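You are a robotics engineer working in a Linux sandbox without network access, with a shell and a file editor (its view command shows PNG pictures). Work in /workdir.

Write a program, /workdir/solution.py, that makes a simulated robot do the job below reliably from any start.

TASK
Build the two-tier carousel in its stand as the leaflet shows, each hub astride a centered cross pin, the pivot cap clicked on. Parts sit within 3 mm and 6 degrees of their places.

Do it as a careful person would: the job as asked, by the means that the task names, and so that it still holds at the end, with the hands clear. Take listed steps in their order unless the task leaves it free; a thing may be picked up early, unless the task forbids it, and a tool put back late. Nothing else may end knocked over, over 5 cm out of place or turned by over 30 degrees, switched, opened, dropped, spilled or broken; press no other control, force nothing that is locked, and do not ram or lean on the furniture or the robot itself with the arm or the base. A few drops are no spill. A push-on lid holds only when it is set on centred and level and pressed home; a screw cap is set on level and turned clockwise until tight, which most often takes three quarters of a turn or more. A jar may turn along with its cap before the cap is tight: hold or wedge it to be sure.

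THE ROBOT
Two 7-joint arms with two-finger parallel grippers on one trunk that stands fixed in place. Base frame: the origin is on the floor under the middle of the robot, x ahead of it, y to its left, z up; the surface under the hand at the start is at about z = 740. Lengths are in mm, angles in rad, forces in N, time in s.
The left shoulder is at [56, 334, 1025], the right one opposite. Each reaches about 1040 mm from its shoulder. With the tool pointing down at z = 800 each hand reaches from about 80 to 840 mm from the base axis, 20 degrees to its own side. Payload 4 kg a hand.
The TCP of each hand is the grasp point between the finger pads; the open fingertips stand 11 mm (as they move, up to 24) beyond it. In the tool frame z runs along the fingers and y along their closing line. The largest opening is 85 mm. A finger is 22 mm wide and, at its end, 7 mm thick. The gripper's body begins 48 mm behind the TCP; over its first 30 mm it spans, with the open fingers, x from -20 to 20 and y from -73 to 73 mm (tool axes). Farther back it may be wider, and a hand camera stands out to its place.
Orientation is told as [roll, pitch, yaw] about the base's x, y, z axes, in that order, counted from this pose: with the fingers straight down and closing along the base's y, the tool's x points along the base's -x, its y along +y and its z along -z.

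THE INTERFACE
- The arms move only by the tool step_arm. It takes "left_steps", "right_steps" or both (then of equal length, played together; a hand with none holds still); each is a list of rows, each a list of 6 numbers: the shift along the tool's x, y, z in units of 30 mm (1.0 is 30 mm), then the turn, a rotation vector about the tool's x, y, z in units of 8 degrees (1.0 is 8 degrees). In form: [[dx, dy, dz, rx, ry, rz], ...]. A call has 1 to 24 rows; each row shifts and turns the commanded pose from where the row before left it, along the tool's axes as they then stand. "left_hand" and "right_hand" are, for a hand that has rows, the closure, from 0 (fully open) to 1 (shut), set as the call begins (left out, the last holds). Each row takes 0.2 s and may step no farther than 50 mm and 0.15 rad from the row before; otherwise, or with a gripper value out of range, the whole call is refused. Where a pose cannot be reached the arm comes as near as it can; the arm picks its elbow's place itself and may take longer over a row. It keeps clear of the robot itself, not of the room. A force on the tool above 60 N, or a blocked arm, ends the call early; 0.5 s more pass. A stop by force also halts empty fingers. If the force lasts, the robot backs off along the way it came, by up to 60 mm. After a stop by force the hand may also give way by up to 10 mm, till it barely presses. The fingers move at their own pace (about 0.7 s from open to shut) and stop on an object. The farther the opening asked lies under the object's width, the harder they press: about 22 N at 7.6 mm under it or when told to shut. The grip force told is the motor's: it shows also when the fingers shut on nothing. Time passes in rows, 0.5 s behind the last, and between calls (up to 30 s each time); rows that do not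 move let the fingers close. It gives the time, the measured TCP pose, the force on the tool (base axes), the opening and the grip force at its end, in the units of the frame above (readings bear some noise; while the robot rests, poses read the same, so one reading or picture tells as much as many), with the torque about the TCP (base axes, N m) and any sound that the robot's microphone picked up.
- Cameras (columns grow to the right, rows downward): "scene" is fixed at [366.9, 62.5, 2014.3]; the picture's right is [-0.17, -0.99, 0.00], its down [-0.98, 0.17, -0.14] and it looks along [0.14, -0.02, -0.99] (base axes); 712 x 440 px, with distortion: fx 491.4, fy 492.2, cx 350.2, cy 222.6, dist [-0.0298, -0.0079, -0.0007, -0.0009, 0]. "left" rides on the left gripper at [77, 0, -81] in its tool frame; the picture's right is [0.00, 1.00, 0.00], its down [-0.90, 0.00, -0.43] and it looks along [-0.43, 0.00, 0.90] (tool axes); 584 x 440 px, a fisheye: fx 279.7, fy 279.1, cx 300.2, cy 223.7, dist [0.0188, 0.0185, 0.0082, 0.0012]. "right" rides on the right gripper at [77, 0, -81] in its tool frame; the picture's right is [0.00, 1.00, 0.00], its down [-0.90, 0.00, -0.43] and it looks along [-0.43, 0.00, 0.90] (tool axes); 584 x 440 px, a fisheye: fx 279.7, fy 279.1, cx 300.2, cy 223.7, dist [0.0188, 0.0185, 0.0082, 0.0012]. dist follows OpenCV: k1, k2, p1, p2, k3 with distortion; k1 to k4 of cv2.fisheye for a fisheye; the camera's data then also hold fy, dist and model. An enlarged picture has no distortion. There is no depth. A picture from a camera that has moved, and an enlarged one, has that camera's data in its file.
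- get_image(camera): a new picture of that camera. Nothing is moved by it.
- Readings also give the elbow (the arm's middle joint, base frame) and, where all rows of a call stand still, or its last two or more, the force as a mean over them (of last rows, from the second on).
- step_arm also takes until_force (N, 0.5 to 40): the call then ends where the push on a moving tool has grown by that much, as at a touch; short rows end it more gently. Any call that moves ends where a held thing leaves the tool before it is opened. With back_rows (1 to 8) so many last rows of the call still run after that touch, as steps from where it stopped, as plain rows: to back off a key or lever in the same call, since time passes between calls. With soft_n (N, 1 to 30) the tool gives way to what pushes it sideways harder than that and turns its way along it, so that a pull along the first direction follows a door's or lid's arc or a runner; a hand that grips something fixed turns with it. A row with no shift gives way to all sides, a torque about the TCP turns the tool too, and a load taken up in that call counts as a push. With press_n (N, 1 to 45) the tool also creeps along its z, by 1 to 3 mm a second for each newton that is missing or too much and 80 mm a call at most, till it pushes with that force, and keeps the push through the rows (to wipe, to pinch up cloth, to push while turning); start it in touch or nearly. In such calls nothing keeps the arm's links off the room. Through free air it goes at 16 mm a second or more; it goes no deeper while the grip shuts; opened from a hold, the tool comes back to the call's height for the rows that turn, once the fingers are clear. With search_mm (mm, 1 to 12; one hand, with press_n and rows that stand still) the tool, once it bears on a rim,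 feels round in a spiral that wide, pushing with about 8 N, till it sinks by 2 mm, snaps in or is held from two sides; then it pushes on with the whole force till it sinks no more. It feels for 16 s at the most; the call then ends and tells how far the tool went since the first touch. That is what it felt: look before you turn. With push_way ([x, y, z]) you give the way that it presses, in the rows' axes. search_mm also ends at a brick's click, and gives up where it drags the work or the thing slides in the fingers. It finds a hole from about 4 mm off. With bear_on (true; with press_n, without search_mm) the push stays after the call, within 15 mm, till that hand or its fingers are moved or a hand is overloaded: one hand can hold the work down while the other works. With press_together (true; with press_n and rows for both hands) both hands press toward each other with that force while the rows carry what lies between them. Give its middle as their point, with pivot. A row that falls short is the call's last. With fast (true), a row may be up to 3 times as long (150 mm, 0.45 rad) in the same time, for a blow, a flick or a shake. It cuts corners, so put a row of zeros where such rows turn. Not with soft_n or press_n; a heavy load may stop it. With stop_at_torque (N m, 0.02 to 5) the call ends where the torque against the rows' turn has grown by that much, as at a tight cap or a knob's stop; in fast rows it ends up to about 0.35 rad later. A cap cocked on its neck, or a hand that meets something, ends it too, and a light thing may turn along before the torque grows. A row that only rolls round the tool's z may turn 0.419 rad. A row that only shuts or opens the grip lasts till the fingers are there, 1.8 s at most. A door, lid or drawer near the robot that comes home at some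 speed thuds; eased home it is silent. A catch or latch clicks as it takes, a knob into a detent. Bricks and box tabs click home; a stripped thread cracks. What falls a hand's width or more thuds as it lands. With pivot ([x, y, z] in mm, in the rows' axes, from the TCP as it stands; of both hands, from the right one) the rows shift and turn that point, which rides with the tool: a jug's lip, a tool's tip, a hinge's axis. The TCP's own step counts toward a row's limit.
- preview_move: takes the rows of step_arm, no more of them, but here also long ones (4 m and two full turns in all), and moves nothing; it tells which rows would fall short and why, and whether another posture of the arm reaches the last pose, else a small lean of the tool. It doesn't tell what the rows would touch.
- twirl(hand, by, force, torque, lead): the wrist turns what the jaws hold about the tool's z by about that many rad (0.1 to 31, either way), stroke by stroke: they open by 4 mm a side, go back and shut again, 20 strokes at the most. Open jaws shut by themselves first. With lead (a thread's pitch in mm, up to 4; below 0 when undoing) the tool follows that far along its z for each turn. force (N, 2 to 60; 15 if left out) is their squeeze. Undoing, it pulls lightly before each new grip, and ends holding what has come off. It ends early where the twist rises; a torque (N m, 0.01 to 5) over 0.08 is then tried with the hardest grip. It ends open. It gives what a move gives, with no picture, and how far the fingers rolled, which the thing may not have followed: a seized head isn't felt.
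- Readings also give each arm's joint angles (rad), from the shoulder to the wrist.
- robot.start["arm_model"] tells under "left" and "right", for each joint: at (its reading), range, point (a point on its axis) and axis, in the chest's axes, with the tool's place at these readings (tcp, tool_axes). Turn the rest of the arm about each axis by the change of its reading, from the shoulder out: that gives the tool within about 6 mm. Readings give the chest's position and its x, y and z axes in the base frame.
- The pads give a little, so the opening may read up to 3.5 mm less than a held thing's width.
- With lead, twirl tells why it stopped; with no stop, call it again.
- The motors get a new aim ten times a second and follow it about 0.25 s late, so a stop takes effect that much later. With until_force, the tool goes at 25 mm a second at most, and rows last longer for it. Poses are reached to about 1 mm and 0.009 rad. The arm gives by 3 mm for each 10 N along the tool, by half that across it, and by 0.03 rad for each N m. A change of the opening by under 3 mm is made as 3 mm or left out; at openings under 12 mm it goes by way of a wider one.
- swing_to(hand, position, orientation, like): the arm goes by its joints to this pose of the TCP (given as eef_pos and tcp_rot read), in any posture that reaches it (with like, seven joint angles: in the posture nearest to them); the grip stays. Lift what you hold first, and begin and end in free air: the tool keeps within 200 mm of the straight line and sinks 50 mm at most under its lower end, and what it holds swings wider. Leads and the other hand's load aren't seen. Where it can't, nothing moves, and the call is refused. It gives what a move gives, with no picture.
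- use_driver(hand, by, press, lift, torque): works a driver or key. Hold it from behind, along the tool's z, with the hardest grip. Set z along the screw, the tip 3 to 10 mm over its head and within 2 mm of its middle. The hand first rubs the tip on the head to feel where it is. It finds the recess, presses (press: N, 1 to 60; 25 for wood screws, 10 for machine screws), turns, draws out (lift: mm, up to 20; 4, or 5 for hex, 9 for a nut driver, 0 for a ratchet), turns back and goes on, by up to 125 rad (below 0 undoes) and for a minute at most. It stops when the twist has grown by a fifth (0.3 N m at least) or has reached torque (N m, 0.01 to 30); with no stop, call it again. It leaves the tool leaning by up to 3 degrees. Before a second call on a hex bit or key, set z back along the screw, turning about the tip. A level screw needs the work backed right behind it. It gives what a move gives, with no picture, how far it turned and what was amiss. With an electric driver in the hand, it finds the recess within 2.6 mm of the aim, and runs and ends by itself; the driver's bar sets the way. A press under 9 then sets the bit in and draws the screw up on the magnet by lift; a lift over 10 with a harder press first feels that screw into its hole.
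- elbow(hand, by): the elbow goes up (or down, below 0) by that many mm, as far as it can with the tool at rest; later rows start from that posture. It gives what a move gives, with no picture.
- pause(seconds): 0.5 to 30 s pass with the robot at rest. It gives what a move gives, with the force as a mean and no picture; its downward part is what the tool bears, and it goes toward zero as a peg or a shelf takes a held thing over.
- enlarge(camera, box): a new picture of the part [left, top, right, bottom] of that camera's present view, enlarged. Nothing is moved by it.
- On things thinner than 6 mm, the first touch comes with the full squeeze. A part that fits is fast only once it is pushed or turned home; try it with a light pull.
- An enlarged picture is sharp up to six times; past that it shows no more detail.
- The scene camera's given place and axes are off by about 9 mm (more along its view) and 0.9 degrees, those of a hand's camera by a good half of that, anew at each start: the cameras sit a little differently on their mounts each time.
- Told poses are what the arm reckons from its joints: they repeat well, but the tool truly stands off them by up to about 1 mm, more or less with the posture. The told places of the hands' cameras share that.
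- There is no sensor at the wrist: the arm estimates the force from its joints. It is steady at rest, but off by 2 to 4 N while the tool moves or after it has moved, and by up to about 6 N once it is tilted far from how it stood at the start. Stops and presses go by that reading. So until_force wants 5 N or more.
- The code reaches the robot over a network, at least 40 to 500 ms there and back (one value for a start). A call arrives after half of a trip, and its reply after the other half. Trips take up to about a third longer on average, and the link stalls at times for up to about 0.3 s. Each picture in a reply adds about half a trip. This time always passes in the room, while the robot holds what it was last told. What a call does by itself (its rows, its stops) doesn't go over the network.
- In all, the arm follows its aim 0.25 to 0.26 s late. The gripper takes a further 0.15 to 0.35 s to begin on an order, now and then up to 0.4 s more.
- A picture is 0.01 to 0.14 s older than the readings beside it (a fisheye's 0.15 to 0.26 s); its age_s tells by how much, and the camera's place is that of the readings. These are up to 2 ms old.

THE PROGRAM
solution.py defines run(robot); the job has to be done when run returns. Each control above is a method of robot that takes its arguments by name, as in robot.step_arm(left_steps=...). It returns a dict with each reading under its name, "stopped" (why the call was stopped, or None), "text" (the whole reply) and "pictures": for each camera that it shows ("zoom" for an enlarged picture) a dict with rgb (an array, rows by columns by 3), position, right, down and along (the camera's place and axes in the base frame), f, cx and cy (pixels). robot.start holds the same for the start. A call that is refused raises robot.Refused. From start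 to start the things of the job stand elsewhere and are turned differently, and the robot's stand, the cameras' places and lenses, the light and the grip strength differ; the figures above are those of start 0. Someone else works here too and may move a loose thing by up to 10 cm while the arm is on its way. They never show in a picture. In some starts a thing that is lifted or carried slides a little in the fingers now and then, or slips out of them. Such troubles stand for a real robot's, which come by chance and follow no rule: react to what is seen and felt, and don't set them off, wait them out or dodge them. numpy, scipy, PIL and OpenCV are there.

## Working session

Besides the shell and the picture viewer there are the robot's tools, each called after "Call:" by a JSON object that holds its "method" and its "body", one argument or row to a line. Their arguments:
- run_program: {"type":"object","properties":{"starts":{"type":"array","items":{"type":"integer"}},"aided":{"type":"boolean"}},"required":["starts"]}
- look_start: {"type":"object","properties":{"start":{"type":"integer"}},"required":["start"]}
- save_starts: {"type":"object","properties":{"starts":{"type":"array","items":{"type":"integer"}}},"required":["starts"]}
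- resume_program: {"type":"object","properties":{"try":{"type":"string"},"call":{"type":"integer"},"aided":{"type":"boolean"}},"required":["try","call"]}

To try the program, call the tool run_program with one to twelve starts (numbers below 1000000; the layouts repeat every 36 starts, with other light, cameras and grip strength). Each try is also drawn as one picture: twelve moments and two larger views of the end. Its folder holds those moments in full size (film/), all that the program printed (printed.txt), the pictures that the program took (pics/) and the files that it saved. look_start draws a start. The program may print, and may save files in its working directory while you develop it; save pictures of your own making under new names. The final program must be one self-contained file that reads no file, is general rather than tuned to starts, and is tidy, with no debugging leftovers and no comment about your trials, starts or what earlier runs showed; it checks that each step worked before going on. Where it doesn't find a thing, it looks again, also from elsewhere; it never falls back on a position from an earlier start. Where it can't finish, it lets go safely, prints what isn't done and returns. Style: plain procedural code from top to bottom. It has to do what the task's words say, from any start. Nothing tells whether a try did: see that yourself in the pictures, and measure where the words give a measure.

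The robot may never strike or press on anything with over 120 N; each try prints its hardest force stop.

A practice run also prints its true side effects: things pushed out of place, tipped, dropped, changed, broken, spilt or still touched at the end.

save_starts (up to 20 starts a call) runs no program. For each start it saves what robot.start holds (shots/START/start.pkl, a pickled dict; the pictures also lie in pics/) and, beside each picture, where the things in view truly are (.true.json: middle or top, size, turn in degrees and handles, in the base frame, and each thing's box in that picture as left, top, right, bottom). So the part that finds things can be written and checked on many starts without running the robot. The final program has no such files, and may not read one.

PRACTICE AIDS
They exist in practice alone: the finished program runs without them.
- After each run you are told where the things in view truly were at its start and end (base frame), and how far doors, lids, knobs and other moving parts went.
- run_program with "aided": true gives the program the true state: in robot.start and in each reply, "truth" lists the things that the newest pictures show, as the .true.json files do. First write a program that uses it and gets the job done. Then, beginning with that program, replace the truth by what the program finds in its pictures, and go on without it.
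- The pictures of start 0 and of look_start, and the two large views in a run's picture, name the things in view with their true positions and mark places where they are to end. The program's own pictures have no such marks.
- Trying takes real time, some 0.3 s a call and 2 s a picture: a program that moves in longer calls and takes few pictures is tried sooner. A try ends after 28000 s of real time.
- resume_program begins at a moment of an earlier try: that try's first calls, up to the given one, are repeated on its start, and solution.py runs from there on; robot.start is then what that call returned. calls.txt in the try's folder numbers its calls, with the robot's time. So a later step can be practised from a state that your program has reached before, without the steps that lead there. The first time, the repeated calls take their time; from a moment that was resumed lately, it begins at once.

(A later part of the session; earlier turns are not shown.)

View /workdir/dev/m.png

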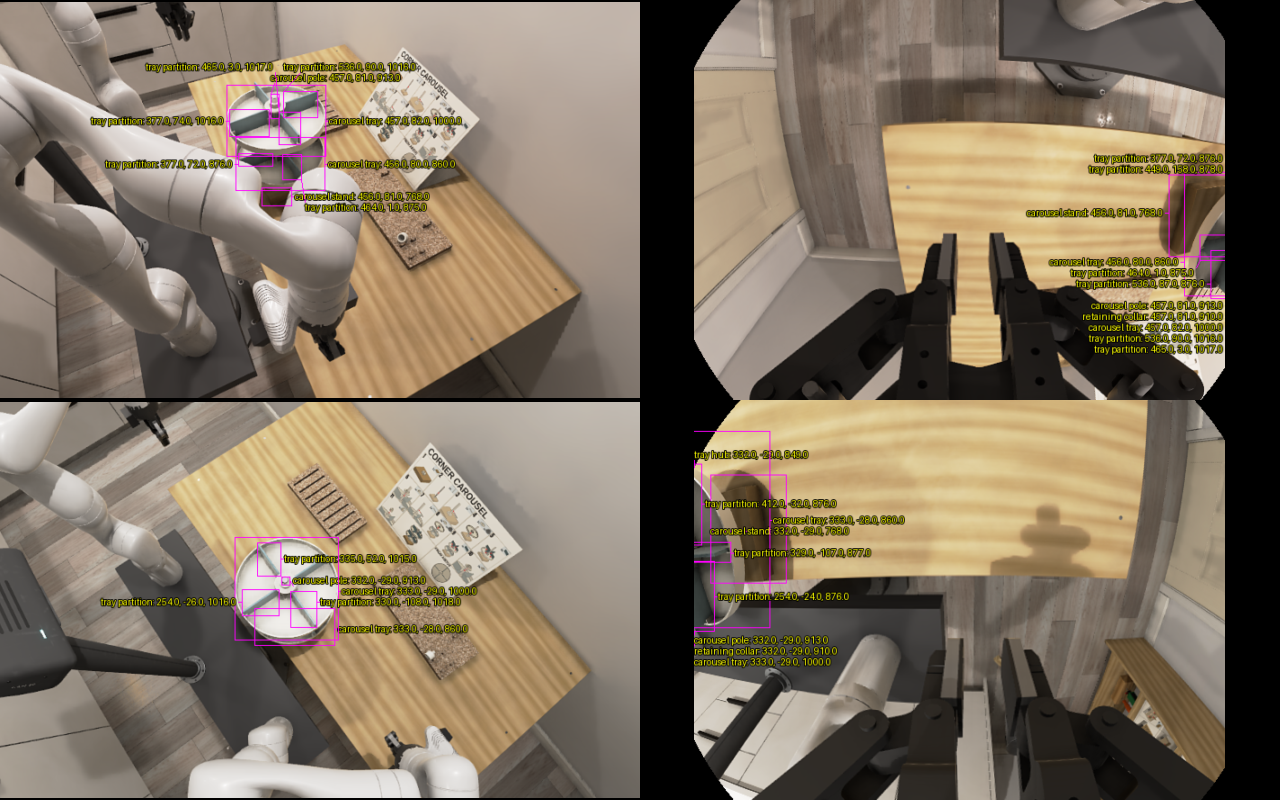

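```bash
cd /workdir; cat src/c_arms.py
```

```text
# ---------------------------------------------------------------- talking to the robot

HANDS = ("right", "left")
ROW_UNITS = np.array([30.0] * 3 + [math.radians(8)] * 3)
session = {"random": np.random.default_rng(0)}
now, aim, opening = {}, {}, {}
parts, held, fitted, job = {}, {}, {}, {}


class Trouble(Exception):
    """A step did not go as it should."""


class NoWay(Trouble):
    """An arm cannot get to a place."""


class Lost(Trouble):
    """The part in work is not where it was taken to be."""


class Slip(Lost):
    """A part has left the hand."""


def kind_of(name):
    return name.split()[0]


def other_hand(hand):
    return HANDS[hand == "right"]


def call(control, **arguments):
    """Works one of the robot's controls, and returns why it stopped short, if it did."""
    now.update(getattr(session["robot"], control)(**arguments))
    session["at rest"] = control in ("pause", "enlarge")
    job["clicked"] = job.get("clicked") or any(sound in now["text"] for sound in ("snap", "click"))
    for hand, (name, in_hand) in list(held.items()):
        if "left the tool" in now["text"] or now[hand + "_width"] < opening[hand] - 3:
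            del held[hand]
            parts[name], aim[hand] = tool(hand) @ in_hand, tool(hand)
            raise Slip("the %s slipped out of the fingers" % name)
    return now["stopped"] or ("out of reach" if "out of reach" in now["text"] else None)


def rest():
    if not session["at rest"]:
        call("pause", seconds=0.5)


def tool(hand):
    pose = shift(*now[hand + "_eef_pos"])
    pose[:3, :3] = Rotation.from_euler("xyz", now[hand + "_tcp_rot"]).as_matrix()
    return pose @ lean(0)


def joints(hand):
    return np.array(now[hand + "_joint angles"], float)


def move(hand, goal, pace=25.0, **options):
    """Takes the tool straight to a pose, by at most pace mm a row. Returns why it stopped short, if it did."""
    start, way = aim[hand], gap(aim[hand], goal)
    count = max(1, math.ceil(norm(way[:3]) / pace), math.ceil(norm(way[3:]) / 0.1))
    poses = [start @ nudge(way * k / count) for k in range(count + 1)]
    rows = [(gap(a, b) / ROW_UNITS).tolist() for a, b in zip(poses, poses[1:])]
    for first in range(0, count, 24):
        stopped = call("step_arm", **{hand + "_steps": rows[first:first + 24]}, **options)
        if stopped:
            done = np.clip(gap(start, tool(hand))[:3] @ way[:3] / max(way[:3] @ way[:3], 1e-6), 0, 1)
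            aim[hand] = start @ nudge(way * done) if "on the row's line" in stopped else tool(hand)
            return stopped
    aim[hand] = goal
    return None


def settle(hand, goal):
    """Takes the tool gently to a pose, and makes up for it where the arm sags. Returns why it stopped short, if it did."""
    stopped = move(hand, goal, 4, until_force=8)
    for _ in range(0 if stopped else 2):
        rest()
        miss = goal[:3, 3] - tool(hand)[:3, 3]
        if not 1.0 < norm(miss) < 2.5:
            break
        move(hand, shift(*(miss - 0.4 * unit(miss))) @ goal)
        aim[hand] = goal
    return stopped


def grip(hand, width):
    if width != opening[hand]:
        opening[hand] = width
        call("step_arm", **{hand + "_steps": [[0.0] * 6], hand + "_hand": 1 - width / 85})


def look(hand, point, radius, floor=0.0):
    """An enlarged picture of the ball round a point; edges below the floor are taken as hidden."""
    rest()
    lens = session["lenses"][hand]
    ray = carry(inv(tool(hand) @ MOUNT @ nudge(mount_error[hand])), point)
    middle = [lens["cx"], lens["cy"]] + lens["f"] * math.atan2(norm(ray[:2]), ray[2]) * unit(ray[:2])
    half = np.clip(lens["f"] * math.atan(radius / norm(ray)), 48, 170)
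    corner = np.clip(middle - half, 0, np.array(lens["rgb"].shape[1::-1]) - 2 * half)
    call("enlarge", camera=hand, box=[int(v) for v in np.r_[corner, corner + 2 * half]])
    picture, where = now["pictures"]["zoom"], tool(hand)
    axes = np.transpose([picture["right"], picture["down"], picture["along"]])
    where[:3, :3] = Rotation.from_matrix(axes @ MOUNT[:3, :3].T).as_matrix()
    return dict(hand=hand, tool=where, width=now[hand + "_width"], f=picture["f"], centre=np.array([picture["cx"], picture["cy"]]),
                image=np.log(picture["rgb"].astype(np.float32) + 12), floor=floor,
                load=[(kind_of(held[hand][0]), where @ held[hand][1])] if hand in held else [])


# ---------------------------------------------------------------- planning the arms' ways

ARM_RADIUS = 52.0
TRUNK = solid([((-400, -120, 0), (0, 120, 2000)), ((0, -390, 0), (115, -275, 1060)), ((0, 275, 0), (115, 390, 1060))])
LEAFLET = solid([((0, -1000, 0), (500, 1000, 330))])
PIN_RESTS = solid([((-9, -15, z), (9, 0, z + 6)) for z in (-25, 19)])
arms, furniture = {}, [(TRUNK, np.eye(4))]


def learn_arm(hand, start):
    told = start["arm_model"][hand]
    chest = shift(*start["chest position"])
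    chest[:3, :3] = np.transpose(start["chest axes"])
    points, axes = carry(chest, told["point"]), unit(np.array(told["axis"]) @ chest[:3, :3].T)
    twists = np.zeros((7, 4, 4))
    twists[:, :3, :3] = np.cross(np.eye(3), axes[:, None])
    twists[:, :3, 3] = np.cross(points, axes)
    end = shift(*told["tcp"])
    end[:3, :3] = Rotation.from_matrix(np.transpose(told["tool_axes"])).as_matrix()
    arms[hand] = dict(at=np.array(told["at"]), range=np.array(told["range"]), points=points, axes=axes, twists=twists, tool=chest @ end)


def forward(hand, q):
    """Tool poses, joint places and joint axes for a batch of joint angles."""
    arm = arms[hand]
    angle = (np.atleast_2d(q) - arm["at"])[..., None, None]
    frames = np.eye(4) + np.sin(angle) * arm["twists"] + (1 - np.cos(angle)) * (arm["twists"] @ arm["twists"])
    for joint in range(1, 7):
        frames[:, joint] = frames[:, joint - 1] @ frames[:, joint]
    points, axes = (np.einsum("njab,jb->nja", frames[..., :3, :3], arm[key]) for key in ("points", "axes"))
    return frames[:, -1] @ arm["tool"], points + frames[..., :3, 3], axes


def solve(hand, q, goals, rounds):
    """Joint angles near q for the goals, with the elbow up, and whether they reach them."""
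    readiness = np.array([1, 1, 1, 1, 2, 2, 6])
    for _ in range(rounds):
        poses, points, axes = forward(hand, q)
        twist = Rotation.from_matrix(goals[:, :3, :3] @ poses[:, :3, :3].transpose(0, 2, 1)).as_rotvec()
        error = np.c_[(goals[:, :3, 3] - poses[:, :3, 3]) / 300, twist]
        effect = np.concatenate([np.cross(axes, poses[:, None, :3, 3] - points) / 300, axes], 2)
        eased = effect * readiness[:, None]
        step = (eased @ np.linalg.solve(effect.transpose(0, 2, 1) @ eased + 2e-3 * np.eye(6), error[..., None]))[..., 0]
        q = q + step / np.maximum(1, 1.5 * np.abs(step).max(1, keepdims=True))
        q[:, [1, 3]] = np.maximum(q[:, [1, 3]], [-0.6, 0.05])
    return q, norm(error, axis=1) < 0.004


def arm_spine(points):
    """Points along the middle of the upper arm, the forearm and the wrist."""
    ends = np.stack([points[:, 2], points[:, 3], points[:, 5], points[:, 5] + 1.05 * (points[:, 6] - points[:, 5])], 1)
    share = np.linspace(0, 1, 8)[:, None, None]
    return (ends[:, None, :-1] * (1 - share) + ends[:, None, 1:] * share).reshape(len(points), -1, 3)


def clearance(hand, q, width, load=None, skip=(), floor=FOAM_Z):
    """How near the arm, the hand and its load (name, pose in the hand) come to other things: a row a posture, a column a thing."""
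    poses, points, _ = forward(hand, q)
    body = hand_skin(width)
    if load:
        body = np.vstack([body, carry(load[1], MODELS[kind_of(load[0])]["skin"])])
    spine = arm_spine(points)
    cloud = np.concatenate([spine, body @ poses[:, :3, :3].transpose(0, 2, 1) + poses[:, None, :3, 3]], 1)
    girth = np.r_[np.full(spine.shape[1], ARM_RADIUS), np.where(body[:, 2] < -45, 4, 0)]
    low, high = cloud.min(1) - 2 * ARM_RADIUS, cloud.max(1) + 2 * ARM_RADIUS
    room = [(cloud[..., 2] - floor - girth).min(1)]
    for shape, pose in furniture + [(MODELS[kind_of(name)], pose) for name, pose in parts.items() if name not in skip]:
        free = np.full(cloud.shape[:2], 2 * ARM_RADIUS)
        if np.any(np.all((low < pose[:3, 3] + shape["size"]) & (high > pose[:3, 3] - shape["size"]), 1)):
            near = np.abs(cloud - pose[:3, 3]).max(-1) < shape["size"] + 2 * ARM_RADIUS
            free[near] = distance(shape, pose, cloud[near])
        room.append((free - girth).min(1))
    other = other_hand(hand)
    if other not in skip:
        wrist = carry(tool(other), [(0, 0, -20), (0, 0, -75), (40, 0, -115)])
        other_spine = np.vstack([arm_spine(forward(other, joints(other))[1])[0], wrist])
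        room.append((cKDTree(other_spine).query(cloud, distance_upper_bound=200)[0] - 1.5 * ARM_RADIUS - girth).min(1))
    return np.minimum(np.transpose(room), ARM_RADIUS)


def slack(hand, q):
    """How far each posture is from the ends of the joints' ranges and from a stretched elbow."""
    limits = arms[hand]["range"]
    return np.minimum(np.minimum(q - limits[:, 0], limits[:, 1] - q).min(1) - 0.08, q[:, 3] - 0.3)


def postures(hand, ways, width, skip=(), floor=FOAM_Z):
    """For each way (tool poses passed in turn): the best posture to begin it in, and its ease, 0 if there is none."""
    ways, arm = np.array(ways), arms[hand]
    swivel = np.tile([-1.0, -0.5, 0, 0.5, 1.0], len(ways))
    goals = np.repeat(ways, 5, 0)
    wrist = goals[:, 0, :3, 3] - 309 * goals[:, 0, :3, 2] - arm["points"][1]
    q = np.tile([0, 0.7, 0, 1.4, 0, 1.0, 0], (len(goals), 1))
    q[:, 0], q[:, 2] = arm["axes"][0, 2] * np.arctan2(wrist[:, 1], wrist[:, 0]) + swivel, 0.8 * swivel
    q = (solve(hand, q, goals[:, 0], 16)[0] + math.pi) % (2 * math.pi) - math.pi
    passed, margin = [], np.full(len(q), 0.4)
    for goal in goals.transpose(1, 0, 2, 3):
        q, reached = solve(hand, q, goal, 6)
        margin = np.min([margin, slack(hand, q), np.abs(q[:, 5]) + 0.05, np.where(reached, 1, -1)], 0)
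        passed.append(q)
    ease = np.maximum(margin / 0.4, 0)
    if ease.any():
        room = np.min([clearance(hand, q[ease > 0], width, None, skip, floor) for q in passed], (0, 2))
        ease[ease > 0] *= np.clip(room / 25, 0, 1) ** 0.5
    ease *= np.exp(-0.1 * np.abs(swivel) - 0.08 * np.abs(passed[0] - joints(hand)).max(1))
    best = ease.reshape(-1, 5).argmax(1) + 5 * np.arange(len(ways))
    return passed[0][best], ease[best]


def farthest(hand, poses):
    """The last in a row of poses, leading away from the present one, that the arm gets to without coming close to anything."""
    poses = np.array([aim[hand], *poses])
    q, reached = solve(hand, np.tile(joints(hand), (len(poses), 1)), poses, 8)
    room = clearance(hand, q, opening[hand], held.get(hand))
    free = reached & (slack(hand, q) > -0.1) & np.all(room > np.minimum(room[0] - 1, 8), 1)
    return poses[np.argmin(np.r_[free[1:], False])]


def waypoints(hand, ends):
    """Postures to pass through: backed off from either end, raised from there, and scattered between the two."""
    random = session["random"]
    exits = np.array(list(product((0, 1), (0, 55, 120), (0, 60, 130, 220, 330))))
    share = np.r_[exits[:, 0], np.clip(random.uniform(-0.2, 1.2, 210), 0, 1)][:, None]
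    between = ends[0] + share * (ends[1] - ends[0])
    poses = forward(hand, between)[0]
    poses[:30, :3, 3] += np.outer(exits[:, 2], [0, 0, 1]) - exits[:, 1:2] * poses[:30, :3, 2]
    poses[30:, :3, 3] += random.uniform([-160, -130, -60], [100, 130, 380], (210, 3))
    scattered = between[140:] + random.normal([0, -0.15, 0, 0, 0, 0, 0], [0.2, 0.2, 0.2, 0.2, 0.4, 0.4, 0.4], (100, 7))
    return np.vstack([solve(hand, between[:140], poses[:140], 10)[0], scattered])


def passable(hand, a, b, needed):
    """Whether the straight joint move from a to b keeps near a straight line and leaves the room needed."""
    q = np.linspace(a, b, 4 + int(np.abs(a - b) @ [35, 35, 25, 25, 15, 15, 6]))
    places = forward(hand, q)[0][:, :3, 3]
    return (norm(places - np.linspace(places[0], places[-1], len(q)), axis=1).max() < 150
            and places[:, 2].min() > places[[0, -1], 2].min() - 35
            and all(np.all(clearance(hand, some, opening[hand], held.get(hand)) > needed) for some in (q[2::5], q)))


def route(hand, goal):
    """Postures that lead from the present one to the goal by straight joint moves that touch nothing; none if no way is found."""
    ends = np.array([joints(hand), goal])
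    nodes = waypoints(hand, ends)
    nodes = np.vstack([ends, nodes[slack(hand, nodes) > 0]])
    room = clearance(hand, nodes, opening[hand], held.get(hand))
    usable = np.all(room > np.clip(room[:2].min(0) - 2, 10, 28), 1)
    usable[:2] = True
    nodes, room = nodes[usable], room[usable]
    apart = np.abs(nodes[:, None] - nodes)
    length = apart.max(-1) + 0.3 * apart[..., :4].sum(-1)
    tight = np.maximum(0, 30 - room.min(1)) / 15
    cleared, blocked = np.zeros((2, *length.shape), bool)
    for _ in range(300):
        risk = (0.03 * blocked.sum(0)[:, None] * apart[..., :6].max(-1) ** 2 + tight[:, None]) * ~cleared
        before, path = dijkstra((0.5 + length + risk + risk.T) * ~blocked, indices=1, return_predecessors=True)[1], [0]
        if before[0] < 0:
            break
        while path[-1] != 1:
            path.append(before[path[-1]])
        legs = [leg for leg in zip(path, path[1:]) if not cleared[leg]]
        if not legs:
            return nodes[path]
        a, b = max(legs, key=lambda leg: risk[leg] + risk[leg[::-1]])
        verdict = cleared if passable(hand, nodes[a], nodes[b], np.minimum(24, np.minimum(room[a], room[b]) - 3)) else blocked
        verdict[a, b] = verdict[b, a] = True
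    return []


def swing(hand, posture, goal=None, splits=4):
    """One straight joint move. A long one, or one that the arm refuses, is made in halves."""
    pose = forward(hand, posture)[0][0] if goal is None else goal
    if np.abs(posture - joints(hand)).max() < 1.8 or not splits:
        angles = Rotation.from_matrix((pose @ lean(0))[:3, :3]).as_euler("xyz")
        try:
            stopped = call("swing_to", hand=hand, position=pose[:3, 3].tolist(), orientation=angles.tolist(), like=posture.tolist())
        except session["robot"].Refused:
            if not splits:
                raise Trouble("the %s arm refuses its way" % hand)
        else:
            aim[hand] = tool(hand) if stopped else pose
            if stopped:
                raise Trouble("the %s arm was stopped on its way: %s" % (hand, stopped))
            return
    swing(hand, (joints(hand) + posture) / 2, None, splits - 1)
    swing(hand, posture, goal, splits - 1)


def begin(hand, ways, liking=1.0, **surroundings):
    """Swings the arm, round whatever is in between, to the start of the easiest of these ways. Returns that way's number."""
    q, ease = postures(hand, ways, opening[hand], **surroundings)
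    ease *= liking
    if ease.max() <= 0:
        raise NoWay("a place is out of the %s arm's reach" % hand)
    for _ in range(8):
        best = np.argmax(ease)
        session["path"] = route(hand, q[best])
        if len(session["path"]):
            for node in session["path"][1:-1]:
                swing(hand, node)
            swing(hand, q[best], ways[best][0])
            return best
        ease[np.abs(q - q[best]).max(1) < 0.6] /= 2
    raise NoWay("there is no free way for the %s arm" % hand)


def handier(ways, liking=1.0):
    """The hand that follows one of these ways most easily. The other one is taken out of its way."""
    hand = max(HANDS, key=lambda hand: np.max(postures(hand, ways, opening[hand], HANDS)[1] * liking))
    park(other_hand(hand))
    return hand


def park(hand):
    place = shift(300, 520 if hand == "left" else -520, 1080)
    if hand not in held and norm(tool(hand)[:3, 3] - place[:3, 3]) > 20:
        begin(hand, [[place @ turn(z=k * math.pi / 4) @ lean(0)] for k in range(8)])
```

```bash
cd /workdir; cat src/b_vision.py; cat dev/r_drop2.py dev/r_res.py dev/env.py dev/sub.py
```

```text
# ---------------------------------------------------------------- fitting a part to pictures

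MOUNT = np.array([[0, -0.9028, -0.43, 77], [1, 0, 0, 0], [0, -0.43, 0.9028, -81], [0, 0, 0, 1]])
mount_error = {}


def camera_pose(view):
    return view["tool"] @ MOUNT @ nudge(mount_error[view["hand"]])


def project(view, points):
    """Pixels of the points, and their depths."""
    local = carry(inv(camera_pose(view)), points)
    depth = np.maximum(local[..., 2], 1.0)
    return local[..., :2] / depth[..., None] * view["f"] + view["centre"], depth


def sample(image, pixels):
    pixels = pixels.astype(np.float32)
    return cv2.remap(image, pixels[..., 0], pixels[..., 1], cv2.INTER_LINEAR, borderMode=cv2.BORDER_REPLICATE)


def in_picture(view, pixels):
    return np.all((pixels > 2) & (pixels < np.array(view["image"].shape[1::-1]) - 3), axis=-1)


def fingertip(width):
    """How far the fingertips stand beyond the TCP."""
    return 24.3 - 13.3 * ((width - 6) / 79) ** 2


def gripper_shape(width):
    tip, half, span = fingertip(width), width / 2, 64 + width / 8.5
    finger = [((-11, half, tip - 6), (11, half + 7, tip)), ((-11, half, tip - 39), (11, half + 14, tip - 6)),
              ((-20, half + 2, -55), (20, half + 30, tip - 39))]
    mirrored = [((a[0], -b[1], a[2]), (b[0], -a[1], b[2])) for a, b in finger]
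    return solid(finger + mirrored + [((-20, -span, -105), (13, span, -50))])


@lru_cache(None)
def hand_skin(width):
    behind = solid([((-53, -15, -117), (-29, 15, -79)), ((0, -48, -166), (76, 48, -128))], [(0, 38, -128, -95)])
    camera = product(((62, -88), (73, -83), (84, -78), (90, -90), (96, -101), (75, -111)), (-13, 0, 13))
    return np.vstack([skin(gripper_shape(width), 15), skin(behind, 17), [(x, y, z) for (x, z), y in camera]])


def hidden(shape, pose, eye, points, margin):
    """Which of the points a body, grown by the margin, hides from the eye."""
    rays = points[..., None, :] + (eye - points)[..., None, :] * np.linspace(0.07, 0.92, 90)[:, None] ** 2
    return np.any(distance(shape, pose, rays) < margin, axis=-1)


def visible_edges(kind, pose, view, others):
    """Runs of edge points of a part that this view should show, in the base frame."""
    shape, eye = MODELS[kind], camera_pose(view)[:3, 3]
    local_eye = carry(inv(pose), eye)
    runs, outward = shape["runs"], shape["outward"]
    along, sight = unit(runs[:, -1] - runs[:, 0]), local_eye - runs[:, SAMPLES // 2]
    sight = unit(sight - along * np.sum(sight * along, 1, keepdims=True))
    facing = np.sum(outward * sight, 1, keepdims=True)
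    rim = np.where(facing < 0.707, unit(outward - facing * sight) - outward, 0)
    runs = (runs + (shape["fillet"][:, None] * rim)[:, None])[facing[:, 0] > -0.7]
    for radius, bottom, top in shape["barrels"]:
        half = math.acos(min(1.0, radius / max(norm(local_eye[:2]), 1e-6)))
        for angle in math.atan2(local_eye[1], local_eye[0]) + np.array([-half, half]):
            x, y = radius * math.cos(angle), radius * math.sin(angle)
            runs = np.concatenate([runs, [edge[0] for edge in line((x, y, bottom), (x, y, top))]])
    runs = carry(pose, runs)
    pixels, depth = project(view, runs)
    shown = norm(pixels[:, -1] - pixels[:, 0], axis=1) * depth[:, 0] / view["f"] / norm(runs[:, -1] - runs[:, 0], axis=1)
    runs = runs[np.all(in_picture(view, pixels), 1) & (shown > 0.2) & (runs[:, SAMPLES // 2, 2] > view["floor"])]
    blockers = [(shape, pose, -0.5), (gripper_shape(view["width"]), view["tool"], 0.6)]
    for blocker, where, margin in blockers + [(MODELS[name], where, 0.5) for name, where in [*others, *view["load"]]]:
        runs = runs[~np.any(hidden(blocker, where, eye, runs[:, [0, -1]], margin), 1)]
    return runs


def edge_candidates(view, runs, basis, reach):
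    """For each run: how a nudge in the basis moves it across itself, and the clearest image edges beside it (mm)."""
    pixels, depth = project(view, runs)
    scale = view["f"] / depth[:, SAMPLES // 2]
    across = unit(np.gradient(pixels, axis=1))[..., ::-1] * [1, -1]
    middle = carry(inv(basis), runs[:, SAMPLES // 2])
    jacobian = np.stack([np.sum((project(view, carry(basis @ nudge(step), middle))[0] - pixels[:, SAMPLES // 2])
                                * across[:, SAMPLES // 2], 1) for step in np.eye(6) * 1e-4], 1) / 1e-4 / scale[:, None]
    blur = max(1.1, np.median(scale) * max(0.15, reach / 30))
    pitch = blur / np.median(scale) / 1.5
    offsets = np.arange(-math.ceil(reach / pitch) - 2, math.ceil(reach / pitch) + 3) * pitch
    grid = pixels[:, :, None] + across[:, :, None] * (offsets * scale[:, None, None])[..., None]
    colour = sample(cv2.GaussianBlur(view["image"], (0, 0), blur), grid.reshape(-1, len(offsets), 2))
    slope = 3.75 * np.gradient(colour.reshape(*grid.shape[:3], 3), axis=2)
    contrast = np.sqrt(np.mean(slope.mean(1) ** 2, -1))
    clarity = contrast ** 2 / (contrast ** 2 + 0.7 * slope.var(1).mean(-1) + 0.04 ** 2)
    before, here, after = contrast[:, :-2], contrast[:, 1:-1], contrast[:, 2:]
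    usable = (here > before) & (here >= after) & in_picture(view, grid[:, SAMPLES // 2, 1:-1])
    strength = np.where(usable, clarity[:, 1:-1] * (0.7 + 0.3 * here / (here + 0.15)), 0)
    place = offsets[1:-1] + pitch * np.clip(0.5 * (before - after) / np.minimum(before - 2 * here + after, -1e-9), -0.5, 0.5)
    best = np.argsort(-strength, axis=1)[:, :6]
    return jacobian, np.take_along_axis(place, best, 1), np.take_along_axis(strength, best, 1)


def fit(kind, guess, views, spread, basis=None, others=()):
    """The pose of a part that best explains the views, and the share of its edges that are seen there.

    spread says how far the guess may be off along and about the axes of the basis, which is the part itself if none is given.
    """
    basis = guess if basis is None else basis
    spread, local, x = np.array(spread, float), inv(basis) @ guess, np.zeros(6)
    random, expected = np.random.default_rng(0), 0
    finest = max(0.25, 0.6 * min(project(view, guess[:3, 3])[1] / view["f"] for view in views))
    start = float(np.clip(max(spread[:3].max(), 25 * spread[3:].max()) / 2, 2 * finest, 4.0))
    for stage, tolerance in enumerate(np.geomspace(start, finest, 4)):
        here = basis @ nudge(x)
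        reach = max(1.5, 6 * tolerance)
        found = [(view, visible_edges(kind, here @ local, view, others)) for view in views]
        found = [edge_candidates(view, runs, here, reach) for view, runs in found if len(runs)]
        if sum(len(f[0]) for f in found) < 6:
            return guess, 0.0
        jacobian, place, strength = (np.concatenate(column) for column in zip(*found))
        jacobian, start_at, expected = jacobian * spread, x / spread, expected or len(place)

        def agreement(steps):
            miss = (steps @ jacobian.T)[..., None].astype(np.float32) - place.astype(np.float32)
            return strength * np.exp(-0.5 * (miss / tolerance) ** 2)

        def best_of(steps):
            return steps[np.argmax(agreement(steps).max(-1).sum(-1) - 0.3 * np.sum((start_at + steps) ** 2, -1))]

        step = best_of(np.vstack([np.zeros(6), random.normal(0, tolerance / start, (600 if stage == 0 else 150, 6))]))
        for direction in np.linalg.svd(jacobian, full_matrices=False)[2]:
            span = min(2.5, reach / max(np.abs(jacobian @ direction).max(), 1e-6))
            step = best_of(step + np.linspace(-span, span, 31)[:, None] * direction)
        for _ in range(8):
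            match = agreement(step)
            weight = match.max(1) / (2 * tolerance) ** 2
            target = place[np.arange(len(place)), match.argmax(1)]
            step = np.linalg.solve(jacobian.T * weight @ jacobian + np.eye(6), jacobian.T @ (weight * target) - start_at)
        x = gap(basis, here @ nudge(step * spread))
    return basis @ nudge(x) @ local, float(np.sum(agreement(step).max(1)) / max(len(place), expected))
_move = move
_dropped = set()
_R = None
DROP = lambda name: not name.startswith("partition") or name[-1] in "257"
def aside(name): return np.zeros(3)
def move(hand, goal, pace=25.0, **o):
    import sys
    global _R
    _R = _R or np.random.default_rng(int(abs(now["left_eef_pos"][0]) * 10))
    if hand in held and sys._getframe(1).f_code.co_name == "fetch" and pace == 15 and held[hand][0] not in _dropped and DROP(held[hand][0]):
        name = held[hand][0]; _dropped.add(name)
        h = _R.uniform(0, 40); _move(hand, shift(*aside(name) + [0, 0, h]) @ aim[hand], 15)
        name, in_hand = held.pop(hand); opening[hand] = WIDTHS[kind_of(name)] + 3.5
        rows = [(gap(aim[hand], shift(z=5) @ aim[hand]) / ROW_UNITS).tolist()] * 5
        call("step_arm", **{hand + "_steps": rows, hand + "_hand": 1 - opening[hand] / 85}); aim[hand] = shift(z=25) @ aim[hand]
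        parts[name] = tool(hand) @ in_hand; say("DROP", name, "from", round(25 + h))
        raise Slip("the %s was dropped" % name)
    return _move(hand, goal, pace, **o)
def run(robot):
    restore(robot, "/workdir/runs/021_start15/s_trouble2.pkl")
    name = "pin 1"
    parts[name] = job["origin"]; held.clear()
    furniture.extend((PIN_RESTS, parts[n]) for n in ("pin 1", "pin 2"))
    global fetch
    _f = fetch
    def fetch(n):
        if n == name: job["upset"] = True
        _f(n)
    try:
        for n in ["pin 1", "pin 2"]:
            install(n)
    except Trouble as t: _print("FAILED", t)
import glob,pickle,time,sys,json
for _f in sorted(glob.glob('/workdir/src/*.py')): exec(compile(open(_f).read(),_f,'exec'))
np.set_printoptions(suppress=True,precision=2,linewidth=170)
def desc(T): return f"{np.round(T[:3,3],2)} rpy {np.round(Rotation.from_matrix(T[:3,:3]).as_euler('xyz',degrees=True),2)}"
def sheet(ims,cols,out='/workdir/dev/m.png'):
    ims=list(ims); h=max(i.shape[0] for i in ims); w=max(i.shape[1] for i in ims)
    ims=[np.pad(i,((0,h-i.shape[0]),(0,w-i.shape[1]),(0,0))) for i in ims]
    while len(ims)%cols: ims.append(ims[0]*0)
    cv2.imwrite(out,np.vstack([np.hstack(ims[i:i+cols]) for i in range(0,len(ims),cols)]))
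def picture(v):
    return np.clip((np.exp(v['image'])-12)*(150/np.percentile(np.exp(v['image']),70)),0,255).astype(np.uint8)[...,::-1].copy()
def overlay(things,v,size=None,text=''):
    im=picture(v)
    for (kind,pose,others),col in zip(things,[(0,0,255),(0,255,0),(255,0,0),(0,255,255)]*9):
        runs=visible_edges(kind,pose,v,others)
        for run in project(v,runs)[0]:
            for p in run[1::4]: cv2.circle(im,tuple(int(round(c*8)) for c in p),9,col,-1,cv2.LINE_AA,3)
    im=im[::-1,::-1].copy()
    im=cv2.resize(im,(size,size),interpolation=cv2.INTER_AREA) if size else im
    cv2.putText(im,text,(3,12),0,0.42,(0,255,255),1)
    return im
def offline(n=0):
    s=pickle.load(open(f'/workdir/shots/{n}/start.pkl','rb')); now.update(s)
    for h in HANDS: learn_arm(h,s); opening[h]=85; mount_error[h]=np.zeros(6)
    return s
def loadview(f):
    v=pickle.load(open(f,'rb')); v.setdefault('load',[]); v['image']=np.log(cv2.imdecode(v['image'],cv2.IMREAD_COLOR).astype(np.float32)+12); return v
def loadviews(run): return [loadview(f) for f in sorted(glob.glob(f'/workdir/runs/{run}/v0*.pkl'))]
def loadstate(f):
    s=pickle.load(open(f,'rb')); session.update(s['session'])
    for k in ("parts", "held", "aim", "opening", "arms", "mount_error"): globals()[k].clear(); globals()[k].update(s[k])
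    furniture[:]=s['furniture']; fitted.clear(); fitted.update(s.get('fitted',{})); job.update(s.get('job',{}))
def loadfit(run,n,also=()):
    f=pickle.load(open(f'/workdir/runs/{run}/f{n:04d}.pkl','rb')); mount_error.update(f['mount'])
    vs=[dict(loadview(f'/workdir/runs/{run}/v{i:04d}.pkl'),floor=f['floor']) for i in f['ids']]
    if f['inhand']: vs=[dict(v,tool=np.eye(4),load=[]) for v in vs]
    f['views']=vs; return f
import re
def state(run,tag):
    loadstate(f'/workdir/runs/{run}/s_{tag}.pkl'); n=pickle.load(open(f'/workdir/runs/{run}/s_{tag}.pkl','rb'))['n']
    for l in open(f'/workdir/runs/{run}/log.txt'):
        m=re.match(r'\s+#(\d+) t\d+ \S+ (\w) .*q\[([^\]]*)\]',l)
        if m and int(m[1])<=n:
            h={'r':'right','l':'left'}[m[2]]; now[h+'_joint angles']=np.array(m[3].split(),float)
    for h in HANDS:
        now[h+'_eef_pos']=aim[h][:3,3]; now[h+'_tcp_rot']=Rotation.from_matrix((aim[h]@lean(0))[:3,:3]).as_euler('xyz')
def sub(f,a,b):
    f='/workdir/src/'+dict(a='a_base',b='b_vision',c='c_arms',d='d_find',e='e_handle',f='f_run')[f]+'.py'
    s=open(f).read(); assert s.count(a)==1,(f,a,s.count(a)); open(f,'w').write(s.replace(a,b))
def swap(f,first,upto,new):
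    f='/workdir/src/'+dict(a='a_base',b='b_vision',c='c_arms',d='d_find',e='e_handle',f='f_run')[f]+'.py'
    s=open(f).read(); assert s.count(first)==1,(first,s.count(first)); a=s.index(first); b=s.index(upto,a+1) if upto else len(s); open(f,'w').write(s[:a]+new+s[b:])
```

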